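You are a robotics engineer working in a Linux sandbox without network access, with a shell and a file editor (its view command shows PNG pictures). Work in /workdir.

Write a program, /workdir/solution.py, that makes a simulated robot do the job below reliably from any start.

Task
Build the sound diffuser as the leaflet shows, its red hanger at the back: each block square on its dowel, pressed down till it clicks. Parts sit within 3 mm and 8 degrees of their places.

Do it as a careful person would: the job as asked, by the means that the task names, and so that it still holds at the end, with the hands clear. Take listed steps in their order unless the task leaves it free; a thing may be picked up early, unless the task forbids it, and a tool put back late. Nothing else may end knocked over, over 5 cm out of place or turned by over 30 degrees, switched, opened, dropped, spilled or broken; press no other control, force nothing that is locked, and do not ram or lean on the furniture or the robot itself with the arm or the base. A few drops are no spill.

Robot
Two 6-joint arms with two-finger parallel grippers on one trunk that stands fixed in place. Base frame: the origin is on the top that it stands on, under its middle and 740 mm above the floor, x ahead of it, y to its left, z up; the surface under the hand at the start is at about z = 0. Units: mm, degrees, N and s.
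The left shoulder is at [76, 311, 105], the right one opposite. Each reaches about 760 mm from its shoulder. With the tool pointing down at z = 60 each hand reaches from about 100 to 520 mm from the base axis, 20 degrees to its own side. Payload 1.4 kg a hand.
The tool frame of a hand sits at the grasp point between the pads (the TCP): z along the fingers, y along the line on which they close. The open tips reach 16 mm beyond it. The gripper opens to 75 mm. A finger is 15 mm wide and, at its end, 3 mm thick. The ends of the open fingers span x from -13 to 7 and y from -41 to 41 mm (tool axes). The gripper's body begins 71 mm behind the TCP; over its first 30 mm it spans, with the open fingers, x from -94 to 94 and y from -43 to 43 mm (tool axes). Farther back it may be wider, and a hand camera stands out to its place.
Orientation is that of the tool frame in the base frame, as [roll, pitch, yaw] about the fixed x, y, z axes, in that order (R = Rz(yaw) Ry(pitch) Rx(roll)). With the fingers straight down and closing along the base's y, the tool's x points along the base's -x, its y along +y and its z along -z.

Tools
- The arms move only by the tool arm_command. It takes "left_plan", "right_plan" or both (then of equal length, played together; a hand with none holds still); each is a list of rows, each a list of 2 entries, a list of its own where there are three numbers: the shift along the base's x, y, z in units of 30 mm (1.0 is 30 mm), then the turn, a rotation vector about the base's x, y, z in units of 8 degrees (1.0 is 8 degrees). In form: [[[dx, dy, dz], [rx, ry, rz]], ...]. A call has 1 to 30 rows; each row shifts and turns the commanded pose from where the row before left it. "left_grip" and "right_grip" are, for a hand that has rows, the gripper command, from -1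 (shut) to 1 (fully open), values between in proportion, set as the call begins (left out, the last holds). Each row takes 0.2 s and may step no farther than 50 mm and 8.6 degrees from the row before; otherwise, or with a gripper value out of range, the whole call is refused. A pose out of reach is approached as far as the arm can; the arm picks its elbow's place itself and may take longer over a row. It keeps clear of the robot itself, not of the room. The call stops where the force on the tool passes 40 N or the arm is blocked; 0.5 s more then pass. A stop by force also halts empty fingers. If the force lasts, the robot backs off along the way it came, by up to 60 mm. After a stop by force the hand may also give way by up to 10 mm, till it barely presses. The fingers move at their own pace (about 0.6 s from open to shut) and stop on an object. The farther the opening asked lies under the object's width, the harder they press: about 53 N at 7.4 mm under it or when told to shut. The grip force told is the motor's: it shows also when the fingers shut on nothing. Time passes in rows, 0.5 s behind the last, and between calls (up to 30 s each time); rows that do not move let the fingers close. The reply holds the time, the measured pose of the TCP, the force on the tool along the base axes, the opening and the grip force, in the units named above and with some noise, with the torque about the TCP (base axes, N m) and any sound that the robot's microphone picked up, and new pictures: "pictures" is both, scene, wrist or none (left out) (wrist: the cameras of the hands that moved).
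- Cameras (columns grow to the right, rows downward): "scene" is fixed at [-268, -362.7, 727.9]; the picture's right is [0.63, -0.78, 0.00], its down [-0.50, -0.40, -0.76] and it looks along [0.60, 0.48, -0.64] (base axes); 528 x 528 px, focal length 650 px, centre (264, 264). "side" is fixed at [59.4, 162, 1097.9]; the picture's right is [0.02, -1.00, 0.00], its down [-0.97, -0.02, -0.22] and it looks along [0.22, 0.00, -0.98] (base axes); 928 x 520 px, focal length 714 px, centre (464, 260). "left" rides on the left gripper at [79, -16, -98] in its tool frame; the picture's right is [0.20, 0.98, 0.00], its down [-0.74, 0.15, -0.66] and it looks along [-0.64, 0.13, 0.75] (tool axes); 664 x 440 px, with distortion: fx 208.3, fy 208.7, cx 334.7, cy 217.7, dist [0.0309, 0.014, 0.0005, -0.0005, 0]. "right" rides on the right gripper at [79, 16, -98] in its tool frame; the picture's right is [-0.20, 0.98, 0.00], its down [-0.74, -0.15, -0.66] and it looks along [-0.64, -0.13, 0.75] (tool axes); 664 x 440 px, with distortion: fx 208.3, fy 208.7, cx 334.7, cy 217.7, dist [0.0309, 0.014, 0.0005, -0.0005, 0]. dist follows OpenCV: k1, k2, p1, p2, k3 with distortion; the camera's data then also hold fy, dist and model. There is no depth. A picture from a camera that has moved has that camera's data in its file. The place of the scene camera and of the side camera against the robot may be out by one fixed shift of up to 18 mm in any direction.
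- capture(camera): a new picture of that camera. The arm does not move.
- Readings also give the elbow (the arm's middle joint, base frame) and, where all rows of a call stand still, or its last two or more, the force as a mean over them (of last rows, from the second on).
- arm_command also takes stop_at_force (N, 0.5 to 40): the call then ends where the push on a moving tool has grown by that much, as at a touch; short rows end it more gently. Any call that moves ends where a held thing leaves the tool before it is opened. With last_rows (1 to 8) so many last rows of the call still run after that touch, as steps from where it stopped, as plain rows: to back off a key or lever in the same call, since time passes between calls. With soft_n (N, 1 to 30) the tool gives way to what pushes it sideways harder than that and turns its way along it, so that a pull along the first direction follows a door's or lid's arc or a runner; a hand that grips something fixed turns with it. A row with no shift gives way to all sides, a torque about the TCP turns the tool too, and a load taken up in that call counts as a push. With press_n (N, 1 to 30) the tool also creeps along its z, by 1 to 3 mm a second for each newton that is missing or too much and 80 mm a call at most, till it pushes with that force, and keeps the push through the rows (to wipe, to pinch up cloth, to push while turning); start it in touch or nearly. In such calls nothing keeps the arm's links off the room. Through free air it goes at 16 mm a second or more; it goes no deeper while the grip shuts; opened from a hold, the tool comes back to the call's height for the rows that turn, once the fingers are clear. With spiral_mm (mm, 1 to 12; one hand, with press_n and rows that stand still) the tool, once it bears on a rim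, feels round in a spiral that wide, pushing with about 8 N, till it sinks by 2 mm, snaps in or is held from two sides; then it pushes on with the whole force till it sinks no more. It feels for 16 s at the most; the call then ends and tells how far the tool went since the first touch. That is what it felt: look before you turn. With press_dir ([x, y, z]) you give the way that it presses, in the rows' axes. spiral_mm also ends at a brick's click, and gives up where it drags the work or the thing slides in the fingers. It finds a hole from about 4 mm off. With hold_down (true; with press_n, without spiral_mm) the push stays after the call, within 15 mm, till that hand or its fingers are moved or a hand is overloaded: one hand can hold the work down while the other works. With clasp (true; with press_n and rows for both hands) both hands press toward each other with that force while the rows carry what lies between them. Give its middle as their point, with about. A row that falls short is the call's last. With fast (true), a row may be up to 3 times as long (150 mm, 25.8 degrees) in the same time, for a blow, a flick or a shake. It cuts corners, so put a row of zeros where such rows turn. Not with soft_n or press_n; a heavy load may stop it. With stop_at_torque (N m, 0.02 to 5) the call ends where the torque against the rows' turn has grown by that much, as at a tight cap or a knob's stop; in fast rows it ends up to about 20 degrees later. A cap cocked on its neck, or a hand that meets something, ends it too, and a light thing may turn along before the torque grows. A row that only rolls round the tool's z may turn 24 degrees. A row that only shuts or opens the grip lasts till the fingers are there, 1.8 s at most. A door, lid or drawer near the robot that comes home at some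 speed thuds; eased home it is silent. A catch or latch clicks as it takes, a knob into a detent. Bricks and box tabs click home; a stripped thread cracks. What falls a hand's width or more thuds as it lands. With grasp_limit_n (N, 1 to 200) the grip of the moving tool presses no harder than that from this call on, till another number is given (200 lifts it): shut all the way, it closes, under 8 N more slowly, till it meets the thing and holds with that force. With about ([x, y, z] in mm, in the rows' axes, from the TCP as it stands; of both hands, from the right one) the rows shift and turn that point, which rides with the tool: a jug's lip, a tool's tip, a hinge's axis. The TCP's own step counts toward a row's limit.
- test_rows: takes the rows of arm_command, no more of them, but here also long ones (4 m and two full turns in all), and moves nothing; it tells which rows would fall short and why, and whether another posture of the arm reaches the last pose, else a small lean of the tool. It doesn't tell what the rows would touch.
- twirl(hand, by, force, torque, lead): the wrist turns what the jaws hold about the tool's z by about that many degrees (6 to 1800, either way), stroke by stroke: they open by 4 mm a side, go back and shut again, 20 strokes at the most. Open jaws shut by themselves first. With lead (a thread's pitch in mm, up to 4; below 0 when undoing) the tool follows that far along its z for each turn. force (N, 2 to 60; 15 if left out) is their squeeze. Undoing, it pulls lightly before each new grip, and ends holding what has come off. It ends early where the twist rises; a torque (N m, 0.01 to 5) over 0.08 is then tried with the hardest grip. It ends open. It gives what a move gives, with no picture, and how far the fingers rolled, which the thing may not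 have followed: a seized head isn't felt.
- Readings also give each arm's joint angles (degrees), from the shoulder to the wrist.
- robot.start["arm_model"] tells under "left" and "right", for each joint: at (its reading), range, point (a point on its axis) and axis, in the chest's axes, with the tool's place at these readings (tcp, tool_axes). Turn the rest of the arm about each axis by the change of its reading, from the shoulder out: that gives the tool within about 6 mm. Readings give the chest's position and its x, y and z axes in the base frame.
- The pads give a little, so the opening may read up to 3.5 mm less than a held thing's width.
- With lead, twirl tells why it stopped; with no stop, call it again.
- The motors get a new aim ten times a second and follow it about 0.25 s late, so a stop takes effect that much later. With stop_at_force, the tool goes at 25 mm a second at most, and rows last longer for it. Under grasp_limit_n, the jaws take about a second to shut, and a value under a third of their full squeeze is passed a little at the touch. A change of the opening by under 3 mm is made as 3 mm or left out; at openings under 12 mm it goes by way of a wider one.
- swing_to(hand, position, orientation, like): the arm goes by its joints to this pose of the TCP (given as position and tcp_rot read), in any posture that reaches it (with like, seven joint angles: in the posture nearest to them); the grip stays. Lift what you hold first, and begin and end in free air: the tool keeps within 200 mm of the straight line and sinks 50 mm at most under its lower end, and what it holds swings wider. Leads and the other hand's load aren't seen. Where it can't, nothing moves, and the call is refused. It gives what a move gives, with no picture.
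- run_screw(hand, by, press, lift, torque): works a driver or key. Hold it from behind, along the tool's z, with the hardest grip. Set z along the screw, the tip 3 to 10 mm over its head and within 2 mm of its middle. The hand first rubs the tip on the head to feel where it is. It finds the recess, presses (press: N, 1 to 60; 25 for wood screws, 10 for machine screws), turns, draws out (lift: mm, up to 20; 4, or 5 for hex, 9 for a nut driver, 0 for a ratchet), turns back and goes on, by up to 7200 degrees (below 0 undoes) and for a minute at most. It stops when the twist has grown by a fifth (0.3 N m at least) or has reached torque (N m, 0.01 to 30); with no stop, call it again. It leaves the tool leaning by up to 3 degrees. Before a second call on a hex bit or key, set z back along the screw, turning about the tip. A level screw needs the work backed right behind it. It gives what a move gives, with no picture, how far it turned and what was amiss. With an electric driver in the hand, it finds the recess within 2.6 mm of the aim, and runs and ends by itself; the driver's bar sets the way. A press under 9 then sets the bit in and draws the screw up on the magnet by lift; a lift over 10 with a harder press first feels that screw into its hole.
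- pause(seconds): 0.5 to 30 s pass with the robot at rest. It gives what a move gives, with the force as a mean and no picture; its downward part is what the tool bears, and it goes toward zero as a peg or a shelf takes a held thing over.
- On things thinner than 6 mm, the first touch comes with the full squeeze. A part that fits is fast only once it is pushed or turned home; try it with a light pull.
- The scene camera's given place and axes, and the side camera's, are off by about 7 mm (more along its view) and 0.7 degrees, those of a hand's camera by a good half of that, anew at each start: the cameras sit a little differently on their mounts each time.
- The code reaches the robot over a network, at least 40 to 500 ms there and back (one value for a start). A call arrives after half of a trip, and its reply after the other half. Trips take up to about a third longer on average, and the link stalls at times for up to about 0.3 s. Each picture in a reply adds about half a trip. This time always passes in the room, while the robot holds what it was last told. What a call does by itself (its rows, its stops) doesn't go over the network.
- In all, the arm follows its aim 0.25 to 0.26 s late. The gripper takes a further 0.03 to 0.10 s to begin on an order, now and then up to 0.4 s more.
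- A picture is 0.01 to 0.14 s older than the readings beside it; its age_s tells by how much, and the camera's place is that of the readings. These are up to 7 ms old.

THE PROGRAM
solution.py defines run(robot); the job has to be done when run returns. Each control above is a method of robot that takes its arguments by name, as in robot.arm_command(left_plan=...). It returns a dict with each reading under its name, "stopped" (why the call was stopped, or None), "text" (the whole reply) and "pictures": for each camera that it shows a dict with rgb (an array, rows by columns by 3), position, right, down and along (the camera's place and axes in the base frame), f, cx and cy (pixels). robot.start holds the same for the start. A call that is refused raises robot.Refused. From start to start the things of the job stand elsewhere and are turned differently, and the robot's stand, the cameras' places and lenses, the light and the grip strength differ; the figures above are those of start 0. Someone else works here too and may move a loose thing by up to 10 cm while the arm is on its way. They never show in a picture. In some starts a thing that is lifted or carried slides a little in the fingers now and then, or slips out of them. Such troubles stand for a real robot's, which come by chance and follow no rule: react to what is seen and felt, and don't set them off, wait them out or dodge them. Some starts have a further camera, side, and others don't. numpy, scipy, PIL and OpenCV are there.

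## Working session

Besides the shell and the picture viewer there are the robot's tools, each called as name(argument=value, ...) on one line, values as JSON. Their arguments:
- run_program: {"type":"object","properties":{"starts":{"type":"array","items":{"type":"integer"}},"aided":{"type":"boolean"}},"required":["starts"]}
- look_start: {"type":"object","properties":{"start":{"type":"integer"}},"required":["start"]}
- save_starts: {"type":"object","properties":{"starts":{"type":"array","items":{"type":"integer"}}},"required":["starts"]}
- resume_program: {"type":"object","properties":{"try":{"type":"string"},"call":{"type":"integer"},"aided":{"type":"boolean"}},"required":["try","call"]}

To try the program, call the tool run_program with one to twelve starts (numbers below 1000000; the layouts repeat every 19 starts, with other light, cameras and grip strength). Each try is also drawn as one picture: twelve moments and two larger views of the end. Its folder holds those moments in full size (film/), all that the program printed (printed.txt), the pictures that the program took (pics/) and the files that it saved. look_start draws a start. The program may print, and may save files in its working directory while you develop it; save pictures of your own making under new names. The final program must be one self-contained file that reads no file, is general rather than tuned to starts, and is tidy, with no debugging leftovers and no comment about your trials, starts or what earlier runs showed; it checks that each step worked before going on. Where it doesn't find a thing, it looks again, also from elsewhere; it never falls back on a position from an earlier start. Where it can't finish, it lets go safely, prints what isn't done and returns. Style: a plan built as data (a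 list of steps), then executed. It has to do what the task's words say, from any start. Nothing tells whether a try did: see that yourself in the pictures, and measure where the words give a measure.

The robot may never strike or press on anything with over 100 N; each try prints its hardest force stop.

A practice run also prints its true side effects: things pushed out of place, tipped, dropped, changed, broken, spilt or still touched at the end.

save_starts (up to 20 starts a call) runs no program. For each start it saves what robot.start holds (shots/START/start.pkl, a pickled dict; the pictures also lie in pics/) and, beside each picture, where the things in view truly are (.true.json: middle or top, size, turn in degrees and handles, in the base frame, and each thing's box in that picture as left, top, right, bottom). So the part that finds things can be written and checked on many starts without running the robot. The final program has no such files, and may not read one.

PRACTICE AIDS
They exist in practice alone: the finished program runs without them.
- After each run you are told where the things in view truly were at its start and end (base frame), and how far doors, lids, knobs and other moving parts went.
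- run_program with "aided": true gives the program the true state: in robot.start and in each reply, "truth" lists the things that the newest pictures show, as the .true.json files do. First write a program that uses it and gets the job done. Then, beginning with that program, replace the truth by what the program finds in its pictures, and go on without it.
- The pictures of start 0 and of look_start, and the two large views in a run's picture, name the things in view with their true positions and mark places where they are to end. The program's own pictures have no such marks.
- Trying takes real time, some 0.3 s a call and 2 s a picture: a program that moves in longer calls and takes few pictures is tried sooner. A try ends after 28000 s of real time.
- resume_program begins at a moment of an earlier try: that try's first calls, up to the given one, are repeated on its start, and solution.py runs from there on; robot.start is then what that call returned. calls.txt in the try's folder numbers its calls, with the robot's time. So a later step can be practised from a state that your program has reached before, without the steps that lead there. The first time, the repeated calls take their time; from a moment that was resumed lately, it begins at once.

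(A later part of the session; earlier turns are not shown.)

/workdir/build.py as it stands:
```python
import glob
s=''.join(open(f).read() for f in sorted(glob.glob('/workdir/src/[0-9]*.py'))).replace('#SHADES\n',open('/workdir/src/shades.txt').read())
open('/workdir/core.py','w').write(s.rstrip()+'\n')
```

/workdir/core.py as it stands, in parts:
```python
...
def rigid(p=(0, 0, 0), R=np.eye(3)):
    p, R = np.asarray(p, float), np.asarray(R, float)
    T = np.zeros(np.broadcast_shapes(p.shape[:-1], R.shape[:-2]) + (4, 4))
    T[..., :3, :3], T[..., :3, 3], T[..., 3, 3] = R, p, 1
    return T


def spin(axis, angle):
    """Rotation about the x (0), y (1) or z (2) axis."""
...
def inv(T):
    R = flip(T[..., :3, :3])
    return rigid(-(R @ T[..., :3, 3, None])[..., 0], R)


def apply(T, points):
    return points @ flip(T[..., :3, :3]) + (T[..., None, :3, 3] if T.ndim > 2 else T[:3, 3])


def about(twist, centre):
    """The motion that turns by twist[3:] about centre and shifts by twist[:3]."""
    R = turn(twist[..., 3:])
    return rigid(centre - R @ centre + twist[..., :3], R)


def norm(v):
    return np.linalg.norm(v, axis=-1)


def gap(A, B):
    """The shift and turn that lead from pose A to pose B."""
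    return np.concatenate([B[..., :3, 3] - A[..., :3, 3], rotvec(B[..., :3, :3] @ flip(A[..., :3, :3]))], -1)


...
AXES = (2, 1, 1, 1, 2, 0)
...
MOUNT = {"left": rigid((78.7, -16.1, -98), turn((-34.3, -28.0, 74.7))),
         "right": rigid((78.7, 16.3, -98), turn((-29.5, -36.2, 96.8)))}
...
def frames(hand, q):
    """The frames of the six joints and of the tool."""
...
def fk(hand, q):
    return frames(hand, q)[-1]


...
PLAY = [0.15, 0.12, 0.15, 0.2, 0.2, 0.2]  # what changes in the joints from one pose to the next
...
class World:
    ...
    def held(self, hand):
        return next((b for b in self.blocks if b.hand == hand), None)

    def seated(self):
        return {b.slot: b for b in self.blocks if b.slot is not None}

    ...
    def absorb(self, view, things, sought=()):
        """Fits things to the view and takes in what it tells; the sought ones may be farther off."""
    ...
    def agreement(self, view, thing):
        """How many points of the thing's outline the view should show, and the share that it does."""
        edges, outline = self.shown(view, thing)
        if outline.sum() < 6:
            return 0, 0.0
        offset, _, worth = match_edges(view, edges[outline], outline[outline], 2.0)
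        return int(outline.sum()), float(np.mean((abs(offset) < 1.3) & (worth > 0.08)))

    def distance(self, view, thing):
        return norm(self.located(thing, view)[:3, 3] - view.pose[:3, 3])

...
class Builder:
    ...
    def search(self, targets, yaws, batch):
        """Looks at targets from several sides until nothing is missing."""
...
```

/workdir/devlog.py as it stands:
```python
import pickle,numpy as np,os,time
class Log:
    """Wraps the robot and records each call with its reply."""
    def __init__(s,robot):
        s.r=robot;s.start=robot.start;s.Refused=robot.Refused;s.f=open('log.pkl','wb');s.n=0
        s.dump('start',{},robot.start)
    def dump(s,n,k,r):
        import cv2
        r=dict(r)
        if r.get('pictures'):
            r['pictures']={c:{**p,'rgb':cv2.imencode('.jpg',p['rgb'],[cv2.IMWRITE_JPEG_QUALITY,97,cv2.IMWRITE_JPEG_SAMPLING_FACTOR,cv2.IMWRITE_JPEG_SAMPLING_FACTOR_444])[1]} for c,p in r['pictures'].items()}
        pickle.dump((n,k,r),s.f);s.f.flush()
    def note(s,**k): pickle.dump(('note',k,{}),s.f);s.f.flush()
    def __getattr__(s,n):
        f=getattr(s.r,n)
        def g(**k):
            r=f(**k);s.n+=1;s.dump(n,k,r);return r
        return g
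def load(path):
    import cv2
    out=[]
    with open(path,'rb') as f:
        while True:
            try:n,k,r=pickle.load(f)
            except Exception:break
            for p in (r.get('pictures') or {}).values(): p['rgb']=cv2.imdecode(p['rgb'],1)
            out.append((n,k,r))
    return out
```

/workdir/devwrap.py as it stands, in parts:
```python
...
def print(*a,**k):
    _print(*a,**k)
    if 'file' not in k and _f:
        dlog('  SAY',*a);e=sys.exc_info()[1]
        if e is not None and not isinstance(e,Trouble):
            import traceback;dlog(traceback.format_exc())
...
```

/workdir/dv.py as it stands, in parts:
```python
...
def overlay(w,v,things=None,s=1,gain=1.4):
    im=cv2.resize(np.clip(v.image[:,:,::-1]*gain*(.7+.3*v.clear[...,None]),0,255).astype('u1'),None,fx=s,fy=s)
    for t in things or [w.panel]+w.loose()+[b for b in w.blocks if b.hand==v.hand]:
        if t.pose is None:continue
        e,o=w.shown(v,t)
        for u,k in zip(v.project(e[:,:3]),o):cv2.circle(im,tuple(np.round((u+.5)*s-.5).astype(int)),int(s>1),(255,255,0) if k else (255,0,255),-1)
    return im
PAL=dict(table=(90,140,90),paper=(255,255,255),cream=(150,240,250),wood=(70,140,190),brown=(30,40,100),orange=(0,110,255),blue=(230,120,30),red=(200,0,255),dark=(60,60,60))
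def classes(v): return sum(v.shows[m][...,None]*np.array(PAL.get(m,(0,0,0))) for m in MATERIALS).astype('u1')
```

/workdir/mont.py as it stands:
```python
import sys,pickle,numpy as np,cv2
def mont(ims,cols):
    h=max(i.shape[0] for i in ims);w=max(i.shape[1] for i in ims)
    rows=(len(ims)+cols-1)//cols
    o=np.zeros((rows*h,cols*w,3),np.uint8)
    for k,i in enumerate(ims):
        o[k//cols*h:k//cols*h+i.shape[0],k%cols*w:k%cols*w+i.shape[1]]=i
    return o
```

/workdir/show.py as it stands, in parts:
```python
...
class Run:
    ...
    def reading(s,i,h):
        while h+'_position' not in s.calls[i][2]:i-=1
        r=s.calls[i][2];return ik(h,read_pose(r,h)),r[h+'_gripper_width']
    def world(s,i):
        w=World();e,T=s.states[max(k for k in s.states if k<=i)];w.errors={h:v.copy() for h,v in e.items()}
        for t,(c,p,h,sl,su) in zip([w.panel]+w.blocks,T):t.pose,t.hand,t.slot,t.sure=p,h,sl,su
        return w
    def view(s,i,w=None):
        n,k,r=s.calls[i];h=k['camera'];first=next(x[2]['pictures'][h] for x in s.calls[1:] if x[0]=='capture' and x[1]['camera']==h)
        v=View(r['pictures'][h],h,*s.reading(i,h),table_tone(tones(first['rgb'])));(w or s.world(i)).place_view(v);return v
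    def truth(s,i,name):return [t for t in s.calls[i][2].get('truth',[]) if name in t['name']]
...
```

```bash
cd /workdir; sed -i 's/(.7+.3\*v.clear\[...,None\])/(.7+.3*(v.clear[...,None]>0))/; s/sum(v.shows\[m\]\[...,None\]\*/sum(v.shows[m][...,None]\/255*/' dv.py; cat > seg.sh <<'E'
#!/bin/bash
# seg.sh DIR lo hi [width]
awk -F'[][]' -v a=$2 -v b=$3 '$2>=a && $2<=b' $1/trace.txt | sed -E 's/ +/ /g; s/T\[/[/; s/\[ /[/g; s/ \]/]/g; s/-?0\. /0 /g' | cut -c1-${4:-170}
E
chmod +x seg.sh; ./seg.sh runs/016_start0 876 906; echo; ./seg.sh runs/016_start0 497 516; echo; ./seg.sh runs/016_start6 36 66; echo;  ./seg.sh runs/016_start8 366 396
```

```text
[876] cmd sink foot[0.8 -0.3 55.2] lean[-0.1 -0.1] yaw-0.2 F [0.9 0.4 -0.5] w 39.2 
[877] cmd thread foot[-0.5 0.9 55.6] lean[-0.1 -0.4] yaw0.2 F [0.6 0.1 0.2] w 39.2 
[878] cmd thread foot[-0.9 -2.2 40.9] lean[0.3 3.8] yaw0.2 F [-0.4 -1.7 -0.1] w 39.2 
[879] cmd sink foot[-1.6 0.6 35.9] lean[0.2 -0.2] yaw-0.3 F [0.8 -1.1 0.1] w 39.2 
[880] cmd thread foot[-1.7 0.6 35.7] lean[0.2 -0.2] yaw-0.3 F [0.6 0.2 0.] w 39.2 
[881] cmd thread foot[-1.8 0.5 35.6] lean[0.2 -0.2] yaw-0.3 F [0.9 -0.9 0.4] w 39.2 
[882] cmd thread foot[-1.9 0.5 35.5] lean[0.3 -0.2] yaw-0.2 F [-0.1 -0.3 0.5] w 39.2 
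[883] cmd thread foot[0.3 1.4 35.7] lean[0.2 -0.4] yaw-0.7 F [1.1 -1. 0.5] w 39.2 
[884] cmd thread foot[-1.5 1.2 35.7] lean[0.2 -0.4] yaw-0.3 F [0.6 0.5 -0.6] w 39.2 
[885] cmd thread foot[-2. -2.6 20.8] lean[0.6 3.6] yaw-0.2 F [0.2 -0.3 -0.8] w 39.2 
[886] cmd sink foot[0.2 2.1 19.4] lean[0 -0.2] yaw-0.2 F [0.7 0.3 0.7] w 39.2 
[887] cmd thread foot[1.3 3.1 19.] lean[-0.2 -0.3] yaw-0.1 F [1. 0.9 0.3] w 39.2 
[888] cmd thread foot[0.4 3.3 19.6] lean[-0.2 -0.6] yaw0.2 F [0.6 0.4 -0.5] w 39.2 
[889] cmd thread foot[-0.6 0.4 6.7] lean[0.2 2.7] yaw0.4 F [0.3 -0.6 -0.5] w 39.2 
[890] cmd sink foot[0.2 1. 1.7] lean[-0.1 -0.6] yaw-0.1 F [0.2 -0.2 3.] w 39.2 
[891] cmd press foot[0 -1.3 -2.] lean[0 0.4] yaw-0.1 F [0.2 1.5 10.7] w 39.2 out of reach
[892] cmd relax foot[0 -1.4 -2.1] lean[0 0.4] yaw-0.1 F [-0.1 -0.1 10.6] w 39.2 
[893] cmd grip foot[-4.2 -42.9 -24.8] lean[0.9 8.7] yaw-0.0 F [0 -0.2 0.1] w 64.4 
[894] cmd rise F [-0.4 0.4 0.9] w 64.4 out of reach
[894] SAY set_blocks: the left arm was stopped: out of reach
[894] recover
[896] press_home brown#2
[899] look left wood:211/0.86[0.1 -0.2 0 0 0 -0.3] 
[904] cmd press F [-0.3 -0.1 13.] w 0.0 snap 

[497] cmd relax foot[1.3 0.7 0.5] lean[-0.1 0.1] yaw-0.2 F [-0.3 0.7 -2.6] w 39.2 
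[498] cmd grip foot[1.5 0.6 0.5] lean[-0.1 0.1] yaw-0.2 F [-0.3 0.2 -0.8] w 64.1 
[501] look left wood:197/0.62[-1.6 -0.6 0 0 0 -0.3] 
[501] pick blue#0_[234.9 4.3 27.5]s4.0 right [261.4 -4.3 38.2]t-40y-15
[504] look right wood:187/0.88[0.1 0 0 0 0 0.3] blue:51/0.94[-1.3 0 0.1 0.1 0 0.2] 
[506] SAY set_blocks: the fingers met something on their way down
[506] recover
[508] regain
[508] search ([233.6 4.4 0.]) <9> 3
[510] look right wood:285/0.87[0.3 -0.1 0 0 0 0.2] 
[512] look right wood:175/0.88[0.3 0.3 0 0 0 0.1] 
[515] look right wood:198/0.82[0.4 -0.4 0 0 0 -0.] 
[515] find ( )

[36] find <16>
[39] look right wood:112/0.94[0.3 0.3 0 0 0 0.] 
[46] cmd turn_panel F [-0.2 0.3 -0.9] w 7.2 stopped in row 22 (right hand): the held thing left the tool; the commanded pose is now the measured one
[47] SAY turn_panel: the right arm was stopped: stopped in row 22 (right hand): the held thing left the tool; the commanded pose is now the measured one
[47] recover
[52] look left wood:103/0.83[-11.7 -0.7 0 0 0 40.7] 
[55] look right wood:114/0.72[-0.3 1.6 0 0 0 0.1] 

[366] put_down orange#6(hand)[8.3 0 19.4]s4.0 [184. 148. 25.]t-180y180
[368] look left wood:169/0.57[-1. -1.2 0 0 0 0.1] orange:23/0.74[0.2 0.1 -0.6 0 0.1 0.] 
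[374] pick orange#6|[184.3 145. 25.]s4.0 left [184.3 146.6 39.9]t15y-90
[376] look left wood:165/0.73[0.4 -0.9 0 0 0 0.1] orange:52/0.62[0.5 2. 0.1 0 0 -0.1] 
[376] SAY set_blocks: the orange block doesn't rest as it seemed to
[376] recover
[378] regain
[378] search ([184.8 147. 0.]) <9> 3
[380] look left wood:198/0.79[0.6 -1.2 0 0 0 -0.1] 
[382] look left wood:237/0.81[0.2 0.1 0 0 0 -0.1] 
[384] look left wood:201/0.84[0.1 -0.3 0 0 0 -0.] 
[384] find ( )
[384] pick orange#6|[188. 151.7 26.9]s6.0 left [184.3 149.8 41.3]t23y-1
[386] look left wood:162/0.70[-0.3 -0.5 0 0 0 0.] orange:52/0.37[-0.1 0 0 0 0 0.] GONE orange#6|[187.9 151.7 27.]s6.0
[386] SAY set_blocks: the orange block doesn't rest as it seemed to
[386] recover
[388] regain
[388] search ([187.9 151.7 0.]) <9> 3
[390] look left wood:208/0.79[-0.1 0.1 0 0 0 0.] 
[392] look left wood:238/0.87[0 0 0 0 0 -0.] 
[395] look left wood:201/0.90[0 -0.1 0 0 0 -0.] 
[395] find ( )
[395] pick orange#6|[187.6 150.7 26.2]s6.0 right [183.3 149.5 40.5]t27y-1
```

```bash
cd /workdir; python3 - <<'E'
from show import *
R=Run('runs/016_start0')
for i in range(890,897):
    n,k,r=R.calls[i];print(i,np.round(np.array(k['left_plan'])[:,:,:].sum(0)*[[30],[8]]).ravel(),len(k['left_plan']),r['left_position'],R.reading(i,'left')[0].round(1),r['stopped'])
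    if i in(891,894):print(r['text'][:900])
R=Run('runs/015_start7');print(R.calls[629][2]['text'][:700])
E
python3 show.py runs/016_start8 1.5 376 386 384 392; cp tmp/a.png tmp/b.png; python3 show.py runs/016_start0 1.5 504 510
```

```text
890 [-2. -2. -4.  0. -5. -2.] 5 [278.1, 283.6, 93.2] [ -4.4 -31.5  47.   43.9   1.5  -5.5] None
891 [-43.   3. -30.   0.  13.   1.] 5 [277.1, 283.7, 89.6] [ -4.4 -30.7  47.2  44.    1.5  -5.5] None
clock: 1839.9
left_position: [277.1, 283.7, 89.6]
left_tcp_rot: [-178.4, 29.6, -178.0]
left_wrist_force: [0.2, 1.5, 10.7]
left_ft_torque: [0.01, -0.06, 0.05]
left_gripper_width: 39.2
left_grasp_force: 52.9
left_joint angles: [4.3, -30.7, 0.0, 137.1, 44.0, 91.5, 5.5]
left_elbow: [-54.8, 308.9, 332.0]
left hand out of reach, approached as far as the arm can: row 2 (row 2: the arm would meet the robot's body; short by 5.0 mm and 1.0 degrees)
right_position: [252.9, -471.3, 182.9]
right_tcp_rot: [179.9, 13.4, 149.7]
right_wrist_force: [0.4, 0.4, 0.9]
right_ft_torque: [-0.01, 0.02, -0.03]
right_gripper_width: 64.4
right_grasp_force: 0.1
right_joint angles: [-41.4, -4.4, 0.0, 94.7, 76.5, 87.4, -10.8]
right_elbow: [59.8, -300.0, 368.0]
left joints allow a turn about the tool's z of: [0.0, -120.0]
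chest position: [-0.1, -0.1, 105.1]
chest axes: [[1.0, 0.0, 0.0001], [0.0, 1.0, 0.0001], [-0.0001, 
892 [0. 0. 0. 0. 0. 0.] 3 [277.0, 283.7, 89.5] [ -4.4 -30.8  47.2  44.    1.5  -5.5] None
893 [0 0 0 0 0 0] 4 [246.8, 286.2, 66.8] [ -4.4 -29.4  49.6  48.6   1.6  -5.5] None
894 [-31.   2.  23.   1.   9.  -0.] 5 [246.8, 286.2, 66.8] [ -4.4 -29.4  49.6  48.6   1.6  -5.5] None
clock: 1844.2
left_position: [246.8, 286.2, 66.8]
left_tcp_rot: [-179.5, 21.3, -178.5]
left_wrist_force: [-0.4, 0.4, 0.9]
left_ft_torque: [-0.02, -0.04, 0.01]
left_gripper_width: 64.4
left_grasp_force: 0.0
left_joint angles: [4.4, -29.4, 0.0, 139.7, 48.5, 91.6, 5.5]
left_elbow: [-49.0, 307.9, 335.0]
left hand out of reach, approached as far as the arm can: row 1 (row 1: the arm would meet the robot's body; short by 31.0 mm and 7.0 degrees)
right_position: [252.9, -471.2, 182.9]
right_tcp_rot: [179.9, 13.4, 149.7]
right_wrist_force: [0.1, 0.2, -0.7]
right_ft_torque: [0.03, -0.02, 0.0]
right_gripper_width: 64.4
right_grasp_force: 0.0
right_joint angles: [-41.4, -4.4, 0.0, 94.7, 76.5, 87.4, -10.8]
right_elbow: [59.8, -300.0, 368.0]
left joints allow a turn about the tool's z of: [0.0, -120.0]
chest position: [-0.1, -0.1, 105.1]
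chest axes: [[1.0, 0.0, 0.0], [0.0, 1.0, 0.0], [0.0, 0.0, 1.0]]
895 [0. 0. 0. 0. 0. 0.] 3 [246.7, 286.2, 66.7] [ -4.4 -29.4  49.6  48.5   1.6  -5.5] None
896 [-0.  0. 70.  0.  1. -0.] 9 [241.1, 286.6, 130.9] [ -4.4 -28.2  34.   65.2   1.6  -5.5] None
clock: 1173.8
left_position: [264.1, 471.4, 179.2]
left_tcp_rot: [-178.4, 12.3, -139.7]
left_wrist_force: [0.2, 0.9, 0.2]
left_ft_torque: [0.0, 0.03, 0.02]
left_gripper_width: 64.4
left_grasp_force: 0.1
left_joint angles: [-41.0, -1.7, 0.0, 93.0, 76.4, 88.2, -0.8]
left_elbow: [69.2, 308.0, 368.9]
right_position: [162.3, -151.8, 89.3]
right_tcp_rot: [176.3, -45.6, -1.9]
right_wrist_force: [0.5, -0.2, 0.4]
right_ft_torque: [-0.04, 0.01, -0.03]
right_gripper_width: 39.2
right_grasp_force: 55.3
right_joint angles: [105.8, -9.3, 0.0, 142.2, 68.8, 131.2, -62.5]
right_elbow: [66.0, -321.9, 365.9]
right hand out of reach, approached as far as the arm can: row 29 (row 29: the arm would meet the robot
```

View /workdir/tmp/b.png

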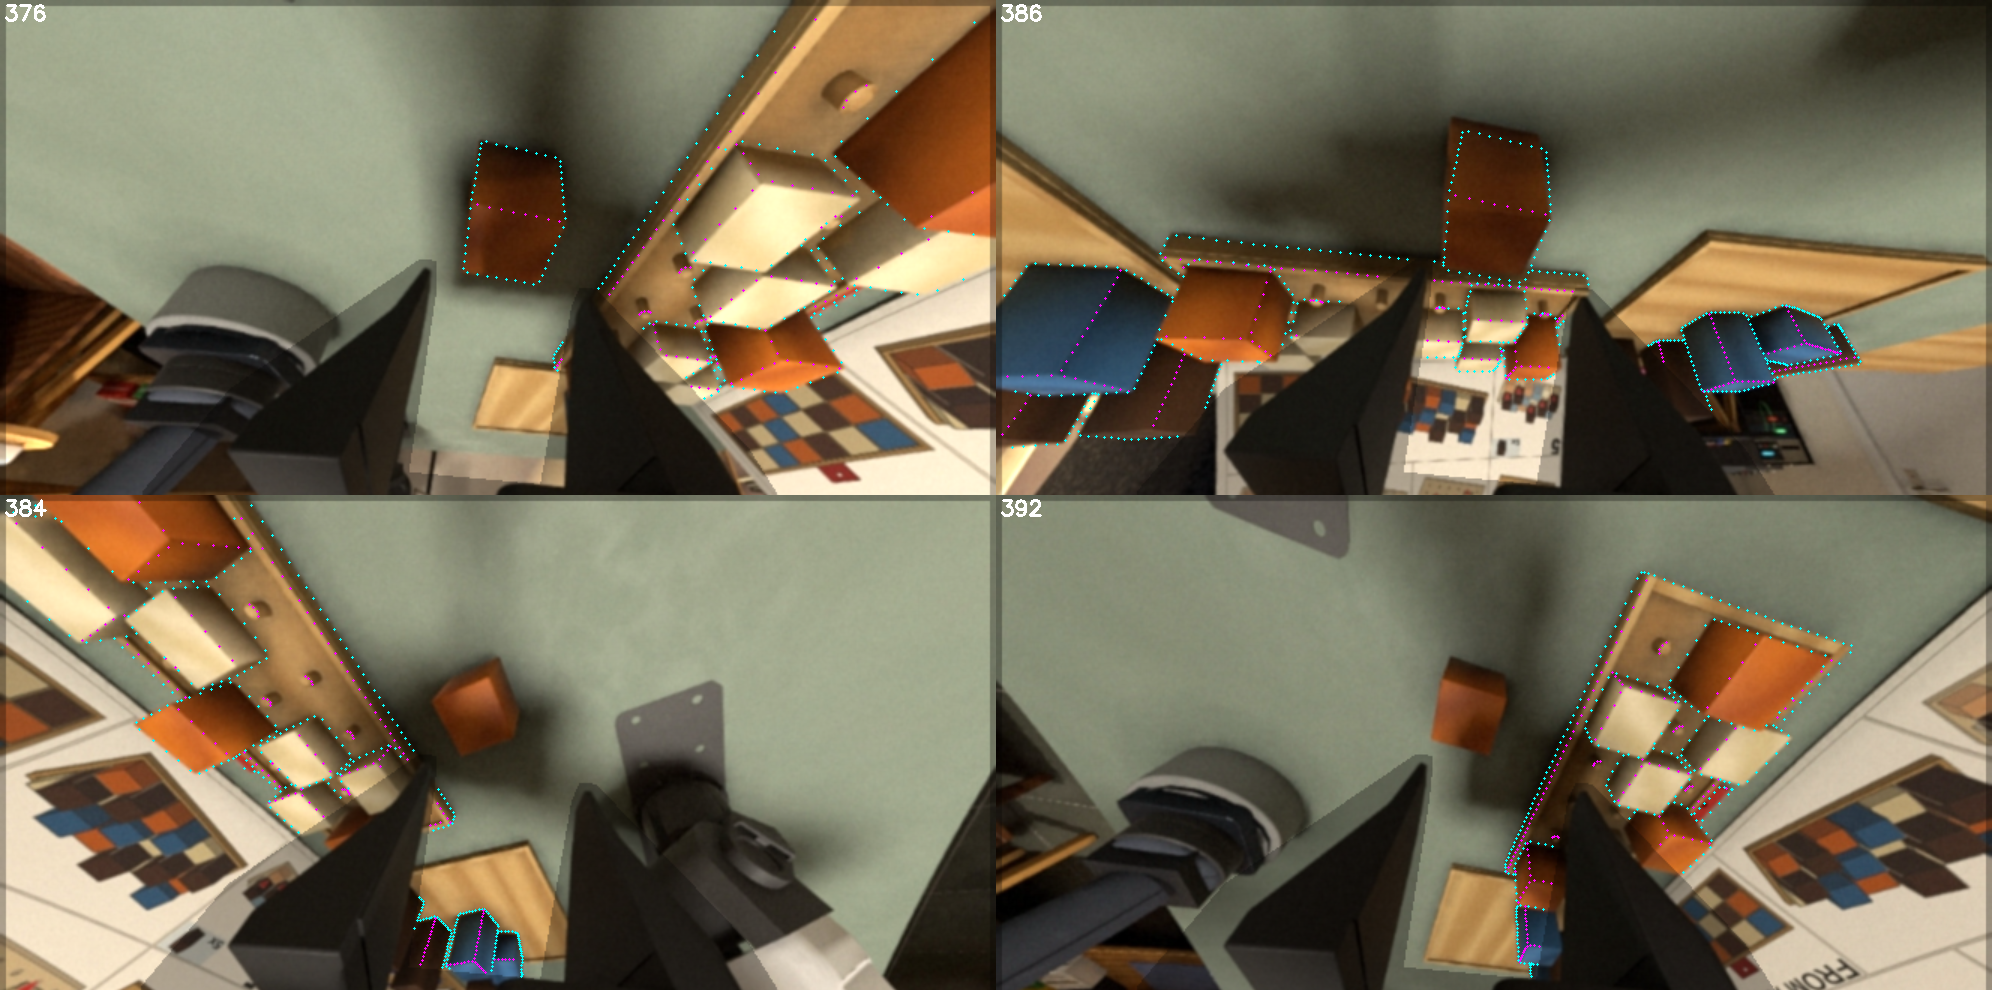

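View /workdir/tmp/a.png

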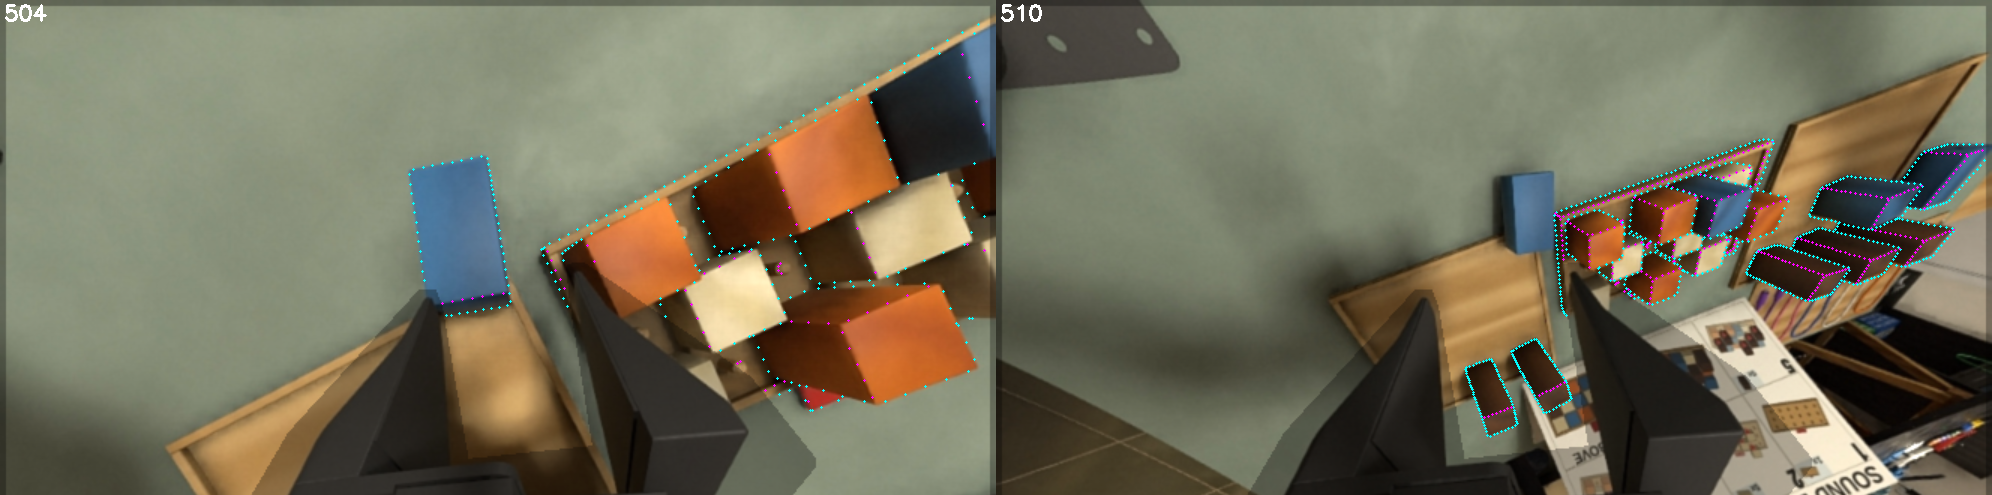

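```bash
cd /workdir; cat > t48.py <<'E'
# per-look camera pose against the panel with wide play; panel pose from end truth -> joint residual regression
from show import *
import core,re
f=sys.argv[1];R=Run(f);out=[]
caps=[j for j,c in enumerate(R.calls) if c[0]=='capture' and j in R.states]
for j in caps:
    w=R.world(j)
    if w.panel.pose is None or not w.seated():continue
    v=R.view(j,w);c0,s0=w.agreement(v,w.panel)
    if c0<90 or w.distance(v,w.panel)>330:continue
    w.cov=np.eye(len(w.cov))*1e-6;core.PLAY[:]=[.6]*6
    w.errors[v.hand][:6]+=w.errors[v.hand][12:];w.absorb(v,[w.panel]);c1,s1=w.agreement(v,w.panel)
    T=R.truth(j,'panel');S=R.truth(j,'block')
    out.append(dict(j=j,hand=v.hand,q=v.q,rel=inv(w.panel.pose)@v.pose,s0=s0,s1=s1,play=w.errors[v.hand][12:].copy(),err=w.errors[v.hand].copy(),truth=T[0] if T else None,load=bool(w.held(v.hand)),panel=w.panel.pose))
pickle.dump(out,open('tmp/rel_'+f.split('/')[1]+'.pkl','wb'))
print(f,len(out),np.mean([o['s0'] for o in out]).round(3),np.mean([o['s1'] for o in out]).round(3),[(o['j'],round(o['s0'],2),round(o['s1'],2)) for o in out if o['s1']>o['s0']+.08])
print(np.std([o['play'] for o in out],0).round(2).tolist())
E
export OMP_NUM_THREADS=1; (for s in 0 5; do python3 t48.py runs/016_start$s; done) > tmp/o1.txt 2>&1 & (for s in 6 8; do python3 t48.py runs/016_start$s; done) > tmp/o2.txt 2>&1; wait; cat tmp/o1.txt tmp/o2.txt
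cat > t49.py <<'E'
from dv import *
from scipy.optimize import least_squares
def torques(hand,q):
    ch=frames(hand,q);pts=[((ch[1][:3,3]+ch[2][:3,3])/2,1.2,1),((ch[2][:3,3]+ch[3][:3,3])/2,1.,2),(ch[4][:3,3],.5,3),(apply(ch[6],np.array([-40,0,-100.])),1.,5)]
    return np.array([sum(np.cross(p-ch[i][:3,3],-9.8*m*Z)@ch[i][:3,AXES[i]] for p,m,k in pts if k>=i) for i in range(6)])/1000
for s in (0,5,6,8):
    D=[o for o in pickle.load(open(f'tmp/rel_016_start{s}.pkl','rb')) if o['s1']>.72 and o['truth'] and o['hand']=='left']
    q=np.array([o['q'] for o in D]);tau=np.array([torques('left',x) for x in q]);rel=np.array([o['rel'] for o in D])
    P=np.array([rigid(np.r_[o['truth']['centre'][:2],0],spin(2,o['truth']['yaw']))@rigid((0,-14,0)) for o in D])
    same=norm(gap(P,P[len(P)//2][None].repeat(len(P),0)))<1.9;q,tau,rel,P=q[same],tau[same],rel[same],P[same];P=P[len(P)//2]
    for name,F in dict(const=[],sag=[tau],sign=[np.tanh(tau/.1)],scale=[q/50],both=[tau,np.tanh(tau/.1)],sin=[np.sin(np.radians(q)),np.cos(np.radians(q))]).items():
        def res(x):
            off=x[:6]+sum(x[18+6*k:24+6*k]*f for k,f in enumerate(F))
            cam=fk('left',q+off)@about(x[6:12],MOUNT['left'][:3,3])@MOUNT['left'];Pn=about(x[12:18],P[:3,3])@P
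            pr=inv(Pn)@cam@rigid(Z*150);ob=rel@rigid(Z*150);return np.r_[(gap(pr,ob)*[1,1,1,3,3,3]).ravel(),x[:6]*.3,x[6:12]*[.3,.3,.3,2,2,2],x[12:18]*[1,1,3,20,20,2],x[18:]*.5]
        r=least_squares(res,np.zeros(18+6*len(F)),loss='soft_l1');e=r.fun[:6*len(q)].reshape(-1,6)
        print(s,len(q),name,np.sqrt((e**2).mean(0)).round(2).tolist(),'max',norm(e[:,:3]).max().round(1),r.x[18:].round(2).tolist())
E
python3 t49.py
```

```text
runs/016_start0 51 0.797 0.796 [(528, 0.56, 0.77), (553, 0.72, 0.82)]
[0.17, 0.22, 0.21, 0.15, 0.21, 0.15]
runs/016_start5 39 0.787 0.825 [(205, 0.4, 0.73), (207, 0.39, 0.73), (225, 0.42, 0.76), (246, 0.61, 0.71)]
[0.14, 0.23, 0.19, 0.16, 0.23, 0.11]
runs/016_start6 44 0.817 0.831 [(338, 0.53, 0.87), (556, 0.63, 0.75)]
[0.15, 0.14, 0.19, 0.23, 0.22, 0.15]
runs/016_start8 51 0.76 0.765 []
[0.15, 0.21, 0.19, 0.15, 0.22, 0.17]
0 29 const [0.65, 0.58, 0.56, 0.49, 0.76, 0.66] max 2.5 []
0 29 sag [0.64, 0.54, 0.57, 0.49, 0.78, 0.66] max 2.5 [0.0, 0.02, 0.04, 0.05, -0.53, 0.04]
0 29 sign [0.66, 0.55, 0.56, 0.49, 0.74, 0.66] max 2.5 [-0.0, -0.06, 0.01, 0.3, -0.07, 0.33]
0 29 scale [0.61, 0.58, 0.57, 0.49, 0.75, 0.56] max 2.5 [0.12, 0.22, 0.07, -0.18, 0.35, -0.13]
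0 29 both [0.66, 0.54, 0.56, 0.48, 0.76, 0.66] max 2.5 [-0.0, 0.02, 0.03, -0.04, -0.38, 0.03, 0.0, -0.1, -0.03, 0.32, -0.02, 0.32]
0 29 sin [0.6, 0.58, 0.47, 0.47, 0.7, 0.58] max 2.2 [0.41, 0.25, -0.26, 0.97, 0.26, -0.26, -0.61, -0.25, -1.22, 0.65, 0.19, -0.2]
5 28 const [0.76, 0.71, 0.92, 0.51, 0.86, 0.65] max 4.5 []
5 28 sag [0.81, 0.52, 0.81, 0.45, 0.84, 0.59] max 4.2 [0.0, 0.02, 0.17, 0.52, 1.59, 0.15]
5 28 sign [0.72, 0.69, 0.89, 0.49, 0.9, 0.58] max 4.4 [0.0, 0.14, -0.12, 1.25, 0.16, 1.45]
5 28 scale [0.68, 0.75, 0.92, 0.45, 0.8, 0.59] max 4.3 [-0.21, -0.36, -0.28, -0.45, -0.76, -0.26]
5 28 both [0.85, 0.55, 0.83, 0.44, 0.75, 0.59] max 4.5 [0.0, 0.01, 0.21, 0.5, 2.86, 0.12, 0.0, 0.15, -0.48, 0.42, -0.28, 1.48]
5 28 sin [0.66, 0.74, 0.74, 0.41, 0.65, 0.63] max 1.9 [-0.32, -0.47, -0.27, 0.53, -0.8, -0.8, -0.82, -2.28, -0.37, 0.69, -1.35, -1.06]
6 30 const [0.82, 0.73, 0.86, 0.61, 0.48, 0.67] max 2.3 []
6 30 sag [0.81, 0.68, 0.66, 0.64, 0.5, 0.65] max 2.0 [-0.0, 0.09, -0.22, 0.5, 1.25, -0.01]
6 30 sign [0.85, 0.64, 0.83, 0.66, 0.45, 0.64] max 2.2 [0.0, -0.03, 0.03, 0.12, 0.31, -0.06]
6 30 scale [0.85, 0.66, 0.68, 0.62, 0.47, 0.6] max 2.3 [-0.11, 0.44, -0.16, -0.18, -0.58, -0.09]
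6 30 both [0.77, 0.66, 0.68, 0.67, 0.52, 0.66] max 1.9 [0.0, 0.09, -0.22, 0.69, -0.56, -0.01, 0.0, -0.29, 0.5, -0.15, 0.44, -0.06]
6 30 sin [0.84, 0.65, 0.67, 0.63, 0.46, 0.59] max 2.3 [0.21, 0.4, -0.24, -0.27, -0.67, -0.11, -0.58, -0.43, -0.39, 0.17, 0.26, -0.06]
8 31 const [0.77, 0.58, 0.72, 0.59, 0.6, 0.57] max 2.3 []
8 31 sag [0.78, 0.59, 0.7, 0.56, 0.65, 0.56] max 2.4 [-0.0, 0.03, -0.09, 0.03, 0.56, 0.02]
8 31 sign [0.78, 0.6, 0.76, 0.58, 0.59, 0.57] max 2.2 [-0.0, -0.03, 0.16, -0.12, 0.12, 0.17]
8 31 scale [0.76, 0.6, 0.72, 0.55, 0.66, 0.59] max 2.4 [0.15, 0.27, 0.04, -0.07, -0.33, -0.06]
8 31 both [0.81, 0.6, 0.74, 0.57, 0.61, 0.56] max 2.2 [-0.0, 0.03, -0.09, 0.15, 0.04, 0.02, -0.0, -0.11, 0.34, -0.18, 0.16, 0.17]
8 31 sin [0.76, 0.59, 0.73, 0.56, 0.64, 0.6] max 2.4 [0.21, 0.29, -0.09, -0.43, -0.49, -0.13, 0.07, 0.69, -0.51, -0.1, -1.24, 0.07]
```

```bash
cd /workdir; ./seg.sh runs/016_start5 190 250 | grep -v "cmd thread"; python3 show.py runs/016_start5 1.5 205 225; cp tmp/a.png tmp/b.png; python3 show.py runs/016_start6 1.5 338 556; python3 -c "
import cv2,numpy as np
cv2.imwrite('tmp/a.png',np.vstack([cv2.imread('tmp/b.png'),cv2.imread('tmp/a.png')]))"
```

```text
[194] pick orange#15|[255.1 -347.2 25.]s2.9 right [255.1 -344.8 39.7]t20y-89
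[197] look right wood:0/0.00[0 -0.1 0 0 0 -0.] orange:52/0.90[-2.7 -4.1 0.4 -0.1 0 -0.5] 
[202] insert orange#15(hand)[3.6 0 15.1]s4.0 (2 5)
[205] look right wood:117/0.38[-0.7 -0.5 0 0 0 0.] orange:26/0.77[-1.1 -0.2 -0.5 0 0 -0.1] 
[206] cmd settle foot[0 -0.3 38.6] lean[-0.4 0.2] yaw0.2 F [2.1 1.9 -0.5] w 39.1 
[207] look right wood:122/0.37[-0.3 0.2 0 0 0 -0.] orange:26/0.85[-0.1 0 -0.1 0 0 -0.] 
[207] lower right orange#15(hand)[2.4 -0.2 14.5]s4.0 (2 5)
[208] cmd sink foot[-0.7 -1.1 33.6] lean[0.1 0.1] yaw-0.0 F [0.9 0.8 0.4] w 39.1 
[211] cmd sink foot[-0.5 -2.8 19.9] lean[0 0.3] yaw0.1 F [-0.4 0.4 1.] w 39.1 
[212] cmd sink foot[1.3 0.3 18.1] lean[-0.2 0.1] yaw-0.3 F [-0.2 0.4 -0.7] w 39.1 
[221] cmd sink foot[1.6 0.2 14.4] lean[0.1 0.1] yaw-0.3 F [0 -0.6 7.7] w 39.1 
[221] !! lower -> False
[222] cmd relax foot[1.7 0.5 15.2] lean[0.2 0.] yaw-0.3 F [-0.5 -0.6 -1.4] w 39.1 
[223] cmd rise foot[3. -0.2 41.4] lean[0 0.1] yaw-0.3 F [-0.5 0.5 -1.4] w 39.1 
[224] cmd settle foot[0.2 -1. 41.4] lean[0.3 -0.] yaw-0.1 F [-0.9 -0.8 -0.6] w 39.1 
[225] look right wood:124/0.47[-0.2 0.1 0 0 0 0.] orange:26/0.77[0 0 -0.2 0 0.1 0.] 
[225] lower right orange#15(hand)[2.4 -0.2 14.3]s4.0 (2 5)
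[226] cmd sink foot[1. -1.7 36.5] lean[-0.1 0.] yaw-0.1 F [0 0.4 -0.5] w 39.1 
[231] cmd sink foot[-2. -1. 19.1] lean[0 0.] yaw0.0 F [-0.2 0.2 0.2] w 39.1 
[232] cmd sink foot[-1.3 1.3 16.4] lean[-0.1 -0.1] yaw-0.4 F [0.4 0.7 0.] w 39.1 
[241] cmd sink foot[0.8 -0.3 14.6] lean[0 -0.1] yaw-0.2 F [0 -0.7 7.9] w 39.1 
[241] !! lower -> False
[242] cmd relax foot[0.8 0 15.2] lean[0.1 -0.1] yaw-0.3 F [-0.2 -0.2 0.1] w 39.1 
[243] cmd rise foot[0.9 -0.6 41.9] lean[0 0.] yaw-0.3 F [-0.5 -0.8 -0.9] w 39.1 
[244] cmd settle foot[-1.4 1.3 45.] lean[0.4 -0.4] yaw0.2 F [-0.2 -1.9 -0.7] w 39.1 
[245] cmd settle foot[-1. 0.1 42.8] lean[0.3 -0.3] yaw0.2 F [0.5 0.7 0.7] w 39.1 
[246] look right wood:119/0.63[-0.1 0 0 0 0 0.] orange:26/0.85[0.1 0 -0.1 0 0 0.] 
[246] lower right orange#15(hand)[2.5 -0.2 14.2]s4.0 (2 5)
[247] cmd sink foot[1.7 -1.4 34.6] lean[-0.2 0.1] yaw0.1 F [0.7 1.7 0.3] w 39.1 
```

View /workdir/tmp/a.png

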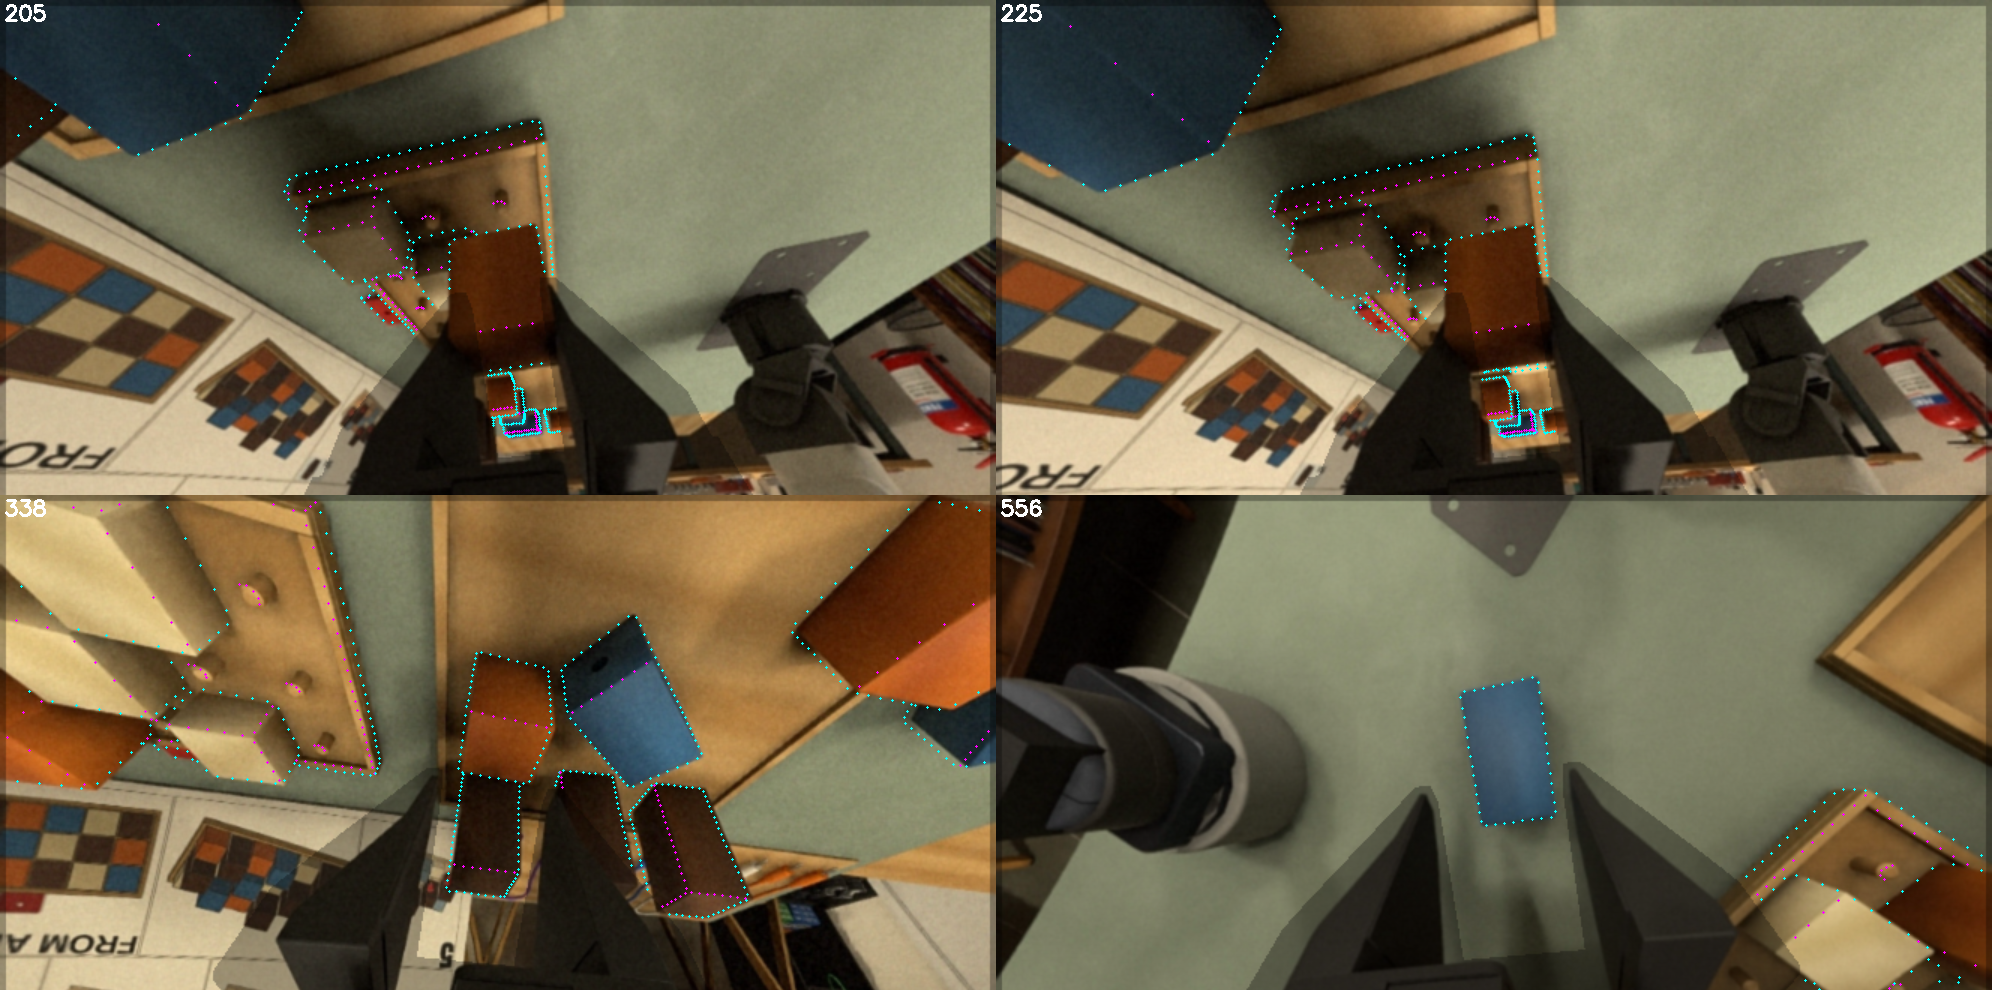

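```bash
cd /workdir; python3 - <<'E'
import re,glob,collections
D=collections.defaultdict(list)
for f in glob.glob('runs/01[56]_start*/trace.txt'):
    L=open(f).read().split('\n')
    for i,l in enumerate(L):
        m=re.search(r'\] pick (\w+)#',l)
        if m:
            for j in range(i+1,min(i+4,len(L))):
                k=re.search(r'look .* '+m[1]+r':(\d+)/([\d.]+)',L[j])
                if k:
                    D[m[1]].append(float(k[2]))
                    if float(k[2])<.72:print(f[5:-10],re.sub(' +',' ',l)[:60],k[1],k[2],L[j+1][:70] if 'SAY' in L[j+1] else '')
                    break
import numpy as np
for c,v in D.items():print(c,len(v),np.percentile(v,[10,25,50]))
E
```

```text
015_start0 [36] pick cream#1|[ 274.3 -253.4 15. ]s6.0 right T[ 273.6 -2 44 0.00 [38]   SAY set_blocks: something isn't where it was
015_start0 [347] pick orange#15|[ 94.3 496.6 25. ]s6.0 left T[ 95.4 495 52 0.65 
015_start0 [367] pick orange#15_[320.3 341. 28.2]s0.7 left T[312.2 349. 36 0.25 [370]   SAY set_blocks: the orange block doesn't rest as it seemed to
015_start0 [380] pick orange#15_[322.3 340.9 26.2]s0.6 left T[309.3 353 52 0.25 [382]   SAY set_blocks: the orange block doesn't rest as it seemed to
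015_start0 [392] pick orange#15_[322.5 341.2 24.7]s0.6 left T[309.7 353 36 0.25 
015_start0 [409] pick orange#15|[ 180.8 -105.9 25. ]s0.6 left T[ 180.8  52 0.46 [411]   SAY set_blocks: the orange block doesn't rest as it seemed to
015_start0 [435] pick orange#15|[ 6.4 483.5 25. ]s6.0 left T[ 8. 483.5  52 0.67 
015_start0 [507] pick orange#15_[ 558.5 -472.2 23.2]s0.0 right T[ 550.9 52 0.35 [509]   SAY set_blocks: something isn't where it was
015_start0 [577] pick orange#15|[ 506.3 -468.4 26.3]s0.0 right T[ 502.2 52 0.12 [580]   SAY set_blocks: something isn't where it was
015_start0 [590] pick orange#15_[ 558.4 -469. 23.1]s0.0 right T[ 552.4  52 0.25 [592]   SAY set_blocks: something isn't where it was
015_start0 [598] pick orange#15|[ 446.4 -472.5 28.6]s0.0 right T[ 442.1 52 0.12 [600]   SAY set_blocks: something isn't where it was
015_start0 [610] pick orange#15_[ 519. -475.4 21.5]s0.0 right T[ 503.8  52 0.13 [612]   SAY set_blocks: something isn't where it was
016_start8 [197] pick cream#13|[273.6 412.3 27.2]s4.4 left T[266.7 407. 44 0.30 [199]   SAY set_blocks: the cream block doesn't rest as it seemed to
016_start8 [282] pick orange#15|[183.2 98.3 25. ]s6.0 left T[182.6 99.8 52 0.71 
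016_start8 [331] pick orange#6|[203.9 573.8 25. ]s6.0 left T[203.8 572. 52 0.52 [333]   SAY set_blocks: the orange block doesn't rest as it seemed to
016_start8 [343] pick orange#6_[204.3 575.8 21. ]s4.0 left T[204.2 573. 52 0.69 
016_start8 [374] pick orange#6|[184.3 145. 25. ]s4.0 left T[184.3 146.6 52 0.62 [376]   SAY set_blocks: the orange block doesn't rest as it seemed to
016_start8 [384] pick orange#6|[188. 151.7 26.9]s6.0 left T[184.3 149.8 52 0.37 [386]   SAY set_blocks: the orange block doesn't rest as it seemed to
016_start8 [395] pick orange#6|[187.6 150.7 26.2]s6.0 right T[183.3 149 52 0.50 
016_start8 [413] pick orange#6|[184.4 146.6 25. ]s6.0 left T[182.9 145. 52 0.69 
016_start6 [336] pick orange#15|[372.2 295.7 30.9]s6.0 left T[370.5 295 52 0.56 [338]   SAY set_blocks: the orange block doesn't rest as it seemed to
016_start5 [301] pick orange#3|[317.6 -90.8 31. ]s6.0 left T[317.7 -88. 52 0.23 [305]   SAY set_blocks: the orange block doesn't rest as it seemed to
016_start5 [378] pick orange#17|[158.4 472.3 25. ]s3.0 left T[156.9 471 52 0.67 
015_start7 [61] pick cream#1|[ 295.9 -173.9 21. ]s6.0 right T[ 295.9 -1 44 0.70 
015_start7 [95] pick cream#5|[294.8 -99.4 21.2]s6.0 left T[294.6 -97.7  44 0.36 [99]   SAY set_blocks: the cream block doesn't rest as it seemed to
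015_start7 [228] pick orange#15_[ 291.1 -246.4 21.1]s2.1 right T[ 296.8 52 0.71 
015_start3 [329] pick orange#6_[324.9 631.3 20.1]s4.0 left T[324. 631.8 52 0.67 
015_start3 [345] pick orange#6_[ 12.5 517.2 20. ]s4.0 left T[ 24.7 517. 36 0.50 [348]   SAY set_blocks: the orange block doesn't rest as it seemed to
015_start3 [420] pick orange#6_[ 425.7 -472.5 24.4]s0.0 right T[ 423.9  52 0.40 [427]   SAY set_blocks: the fingers didn't close on the orange block
015_start3 [433] pick orange#6|[ 377.2 -466.2 26.5]s0.0 right T[ 377.1  52 0.21 [440]   SAY set_blocks: the fingers didn't close on the orange block
015_start3 [450] pick orange#6_[ 494.9 -465.6 22.5]s0.0 right T[ 488.5  52 0.38 [457]   SAY set_blocks: the fingers didn't close on the orange block
015_start3 [467] pick orange#6_[ 542.9 -465.5 24.4]s0.5 right T[ 520.3  52 0.13 [469]   SAY set_blocks: something isn't where it was
015_start3 [475] pick orange#6|[ 374.2 -469.4 28.1]s0.0 right T[ 373.6  52 0.56 [482]   SAY set_blocks: the fingers didn't close on the orange block
015_start3 [492] pick orange#6_[ 502.1 -465.9 21.8]s0.0 right T[ 485.2  52 0.13 [494]   SAY set_blocks: something isn't where it was
015_start3 [504] pick orange#6_[ 550.2 -464.3 22.6]s1.2 right T[ 528.1  52 0.13 [506]   SAY set_blocks: something isn't where it was
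015_start3 [556] pick orange#6|[ 538.8 -465.7 26.7]s0.0 right T[ 536.2  52 0.31 [558]   SAY set_blocks: something isn't where it was
015_start3 [568] pick orange#6_[ 384.3 -468.7 25.1]s0.0 right T[ 385. - 52 0.15 [571]   SAY set_blocks: something isn't where it was
015_start3 [590] pick orange#6|[ 315.6 -466.7 26.5]s0.0 right T[ 316. - 52 0.23 [598]   SAY set_blocks: the fingers didn't close on the orange block
cream 51 [0.8  0.89 0.95]
orange 94 [0.236 0.56  0.85 ]
blue 57 [0.912 0.95  1.   ]
brown 30 [0.91 0.94 0.97]
```

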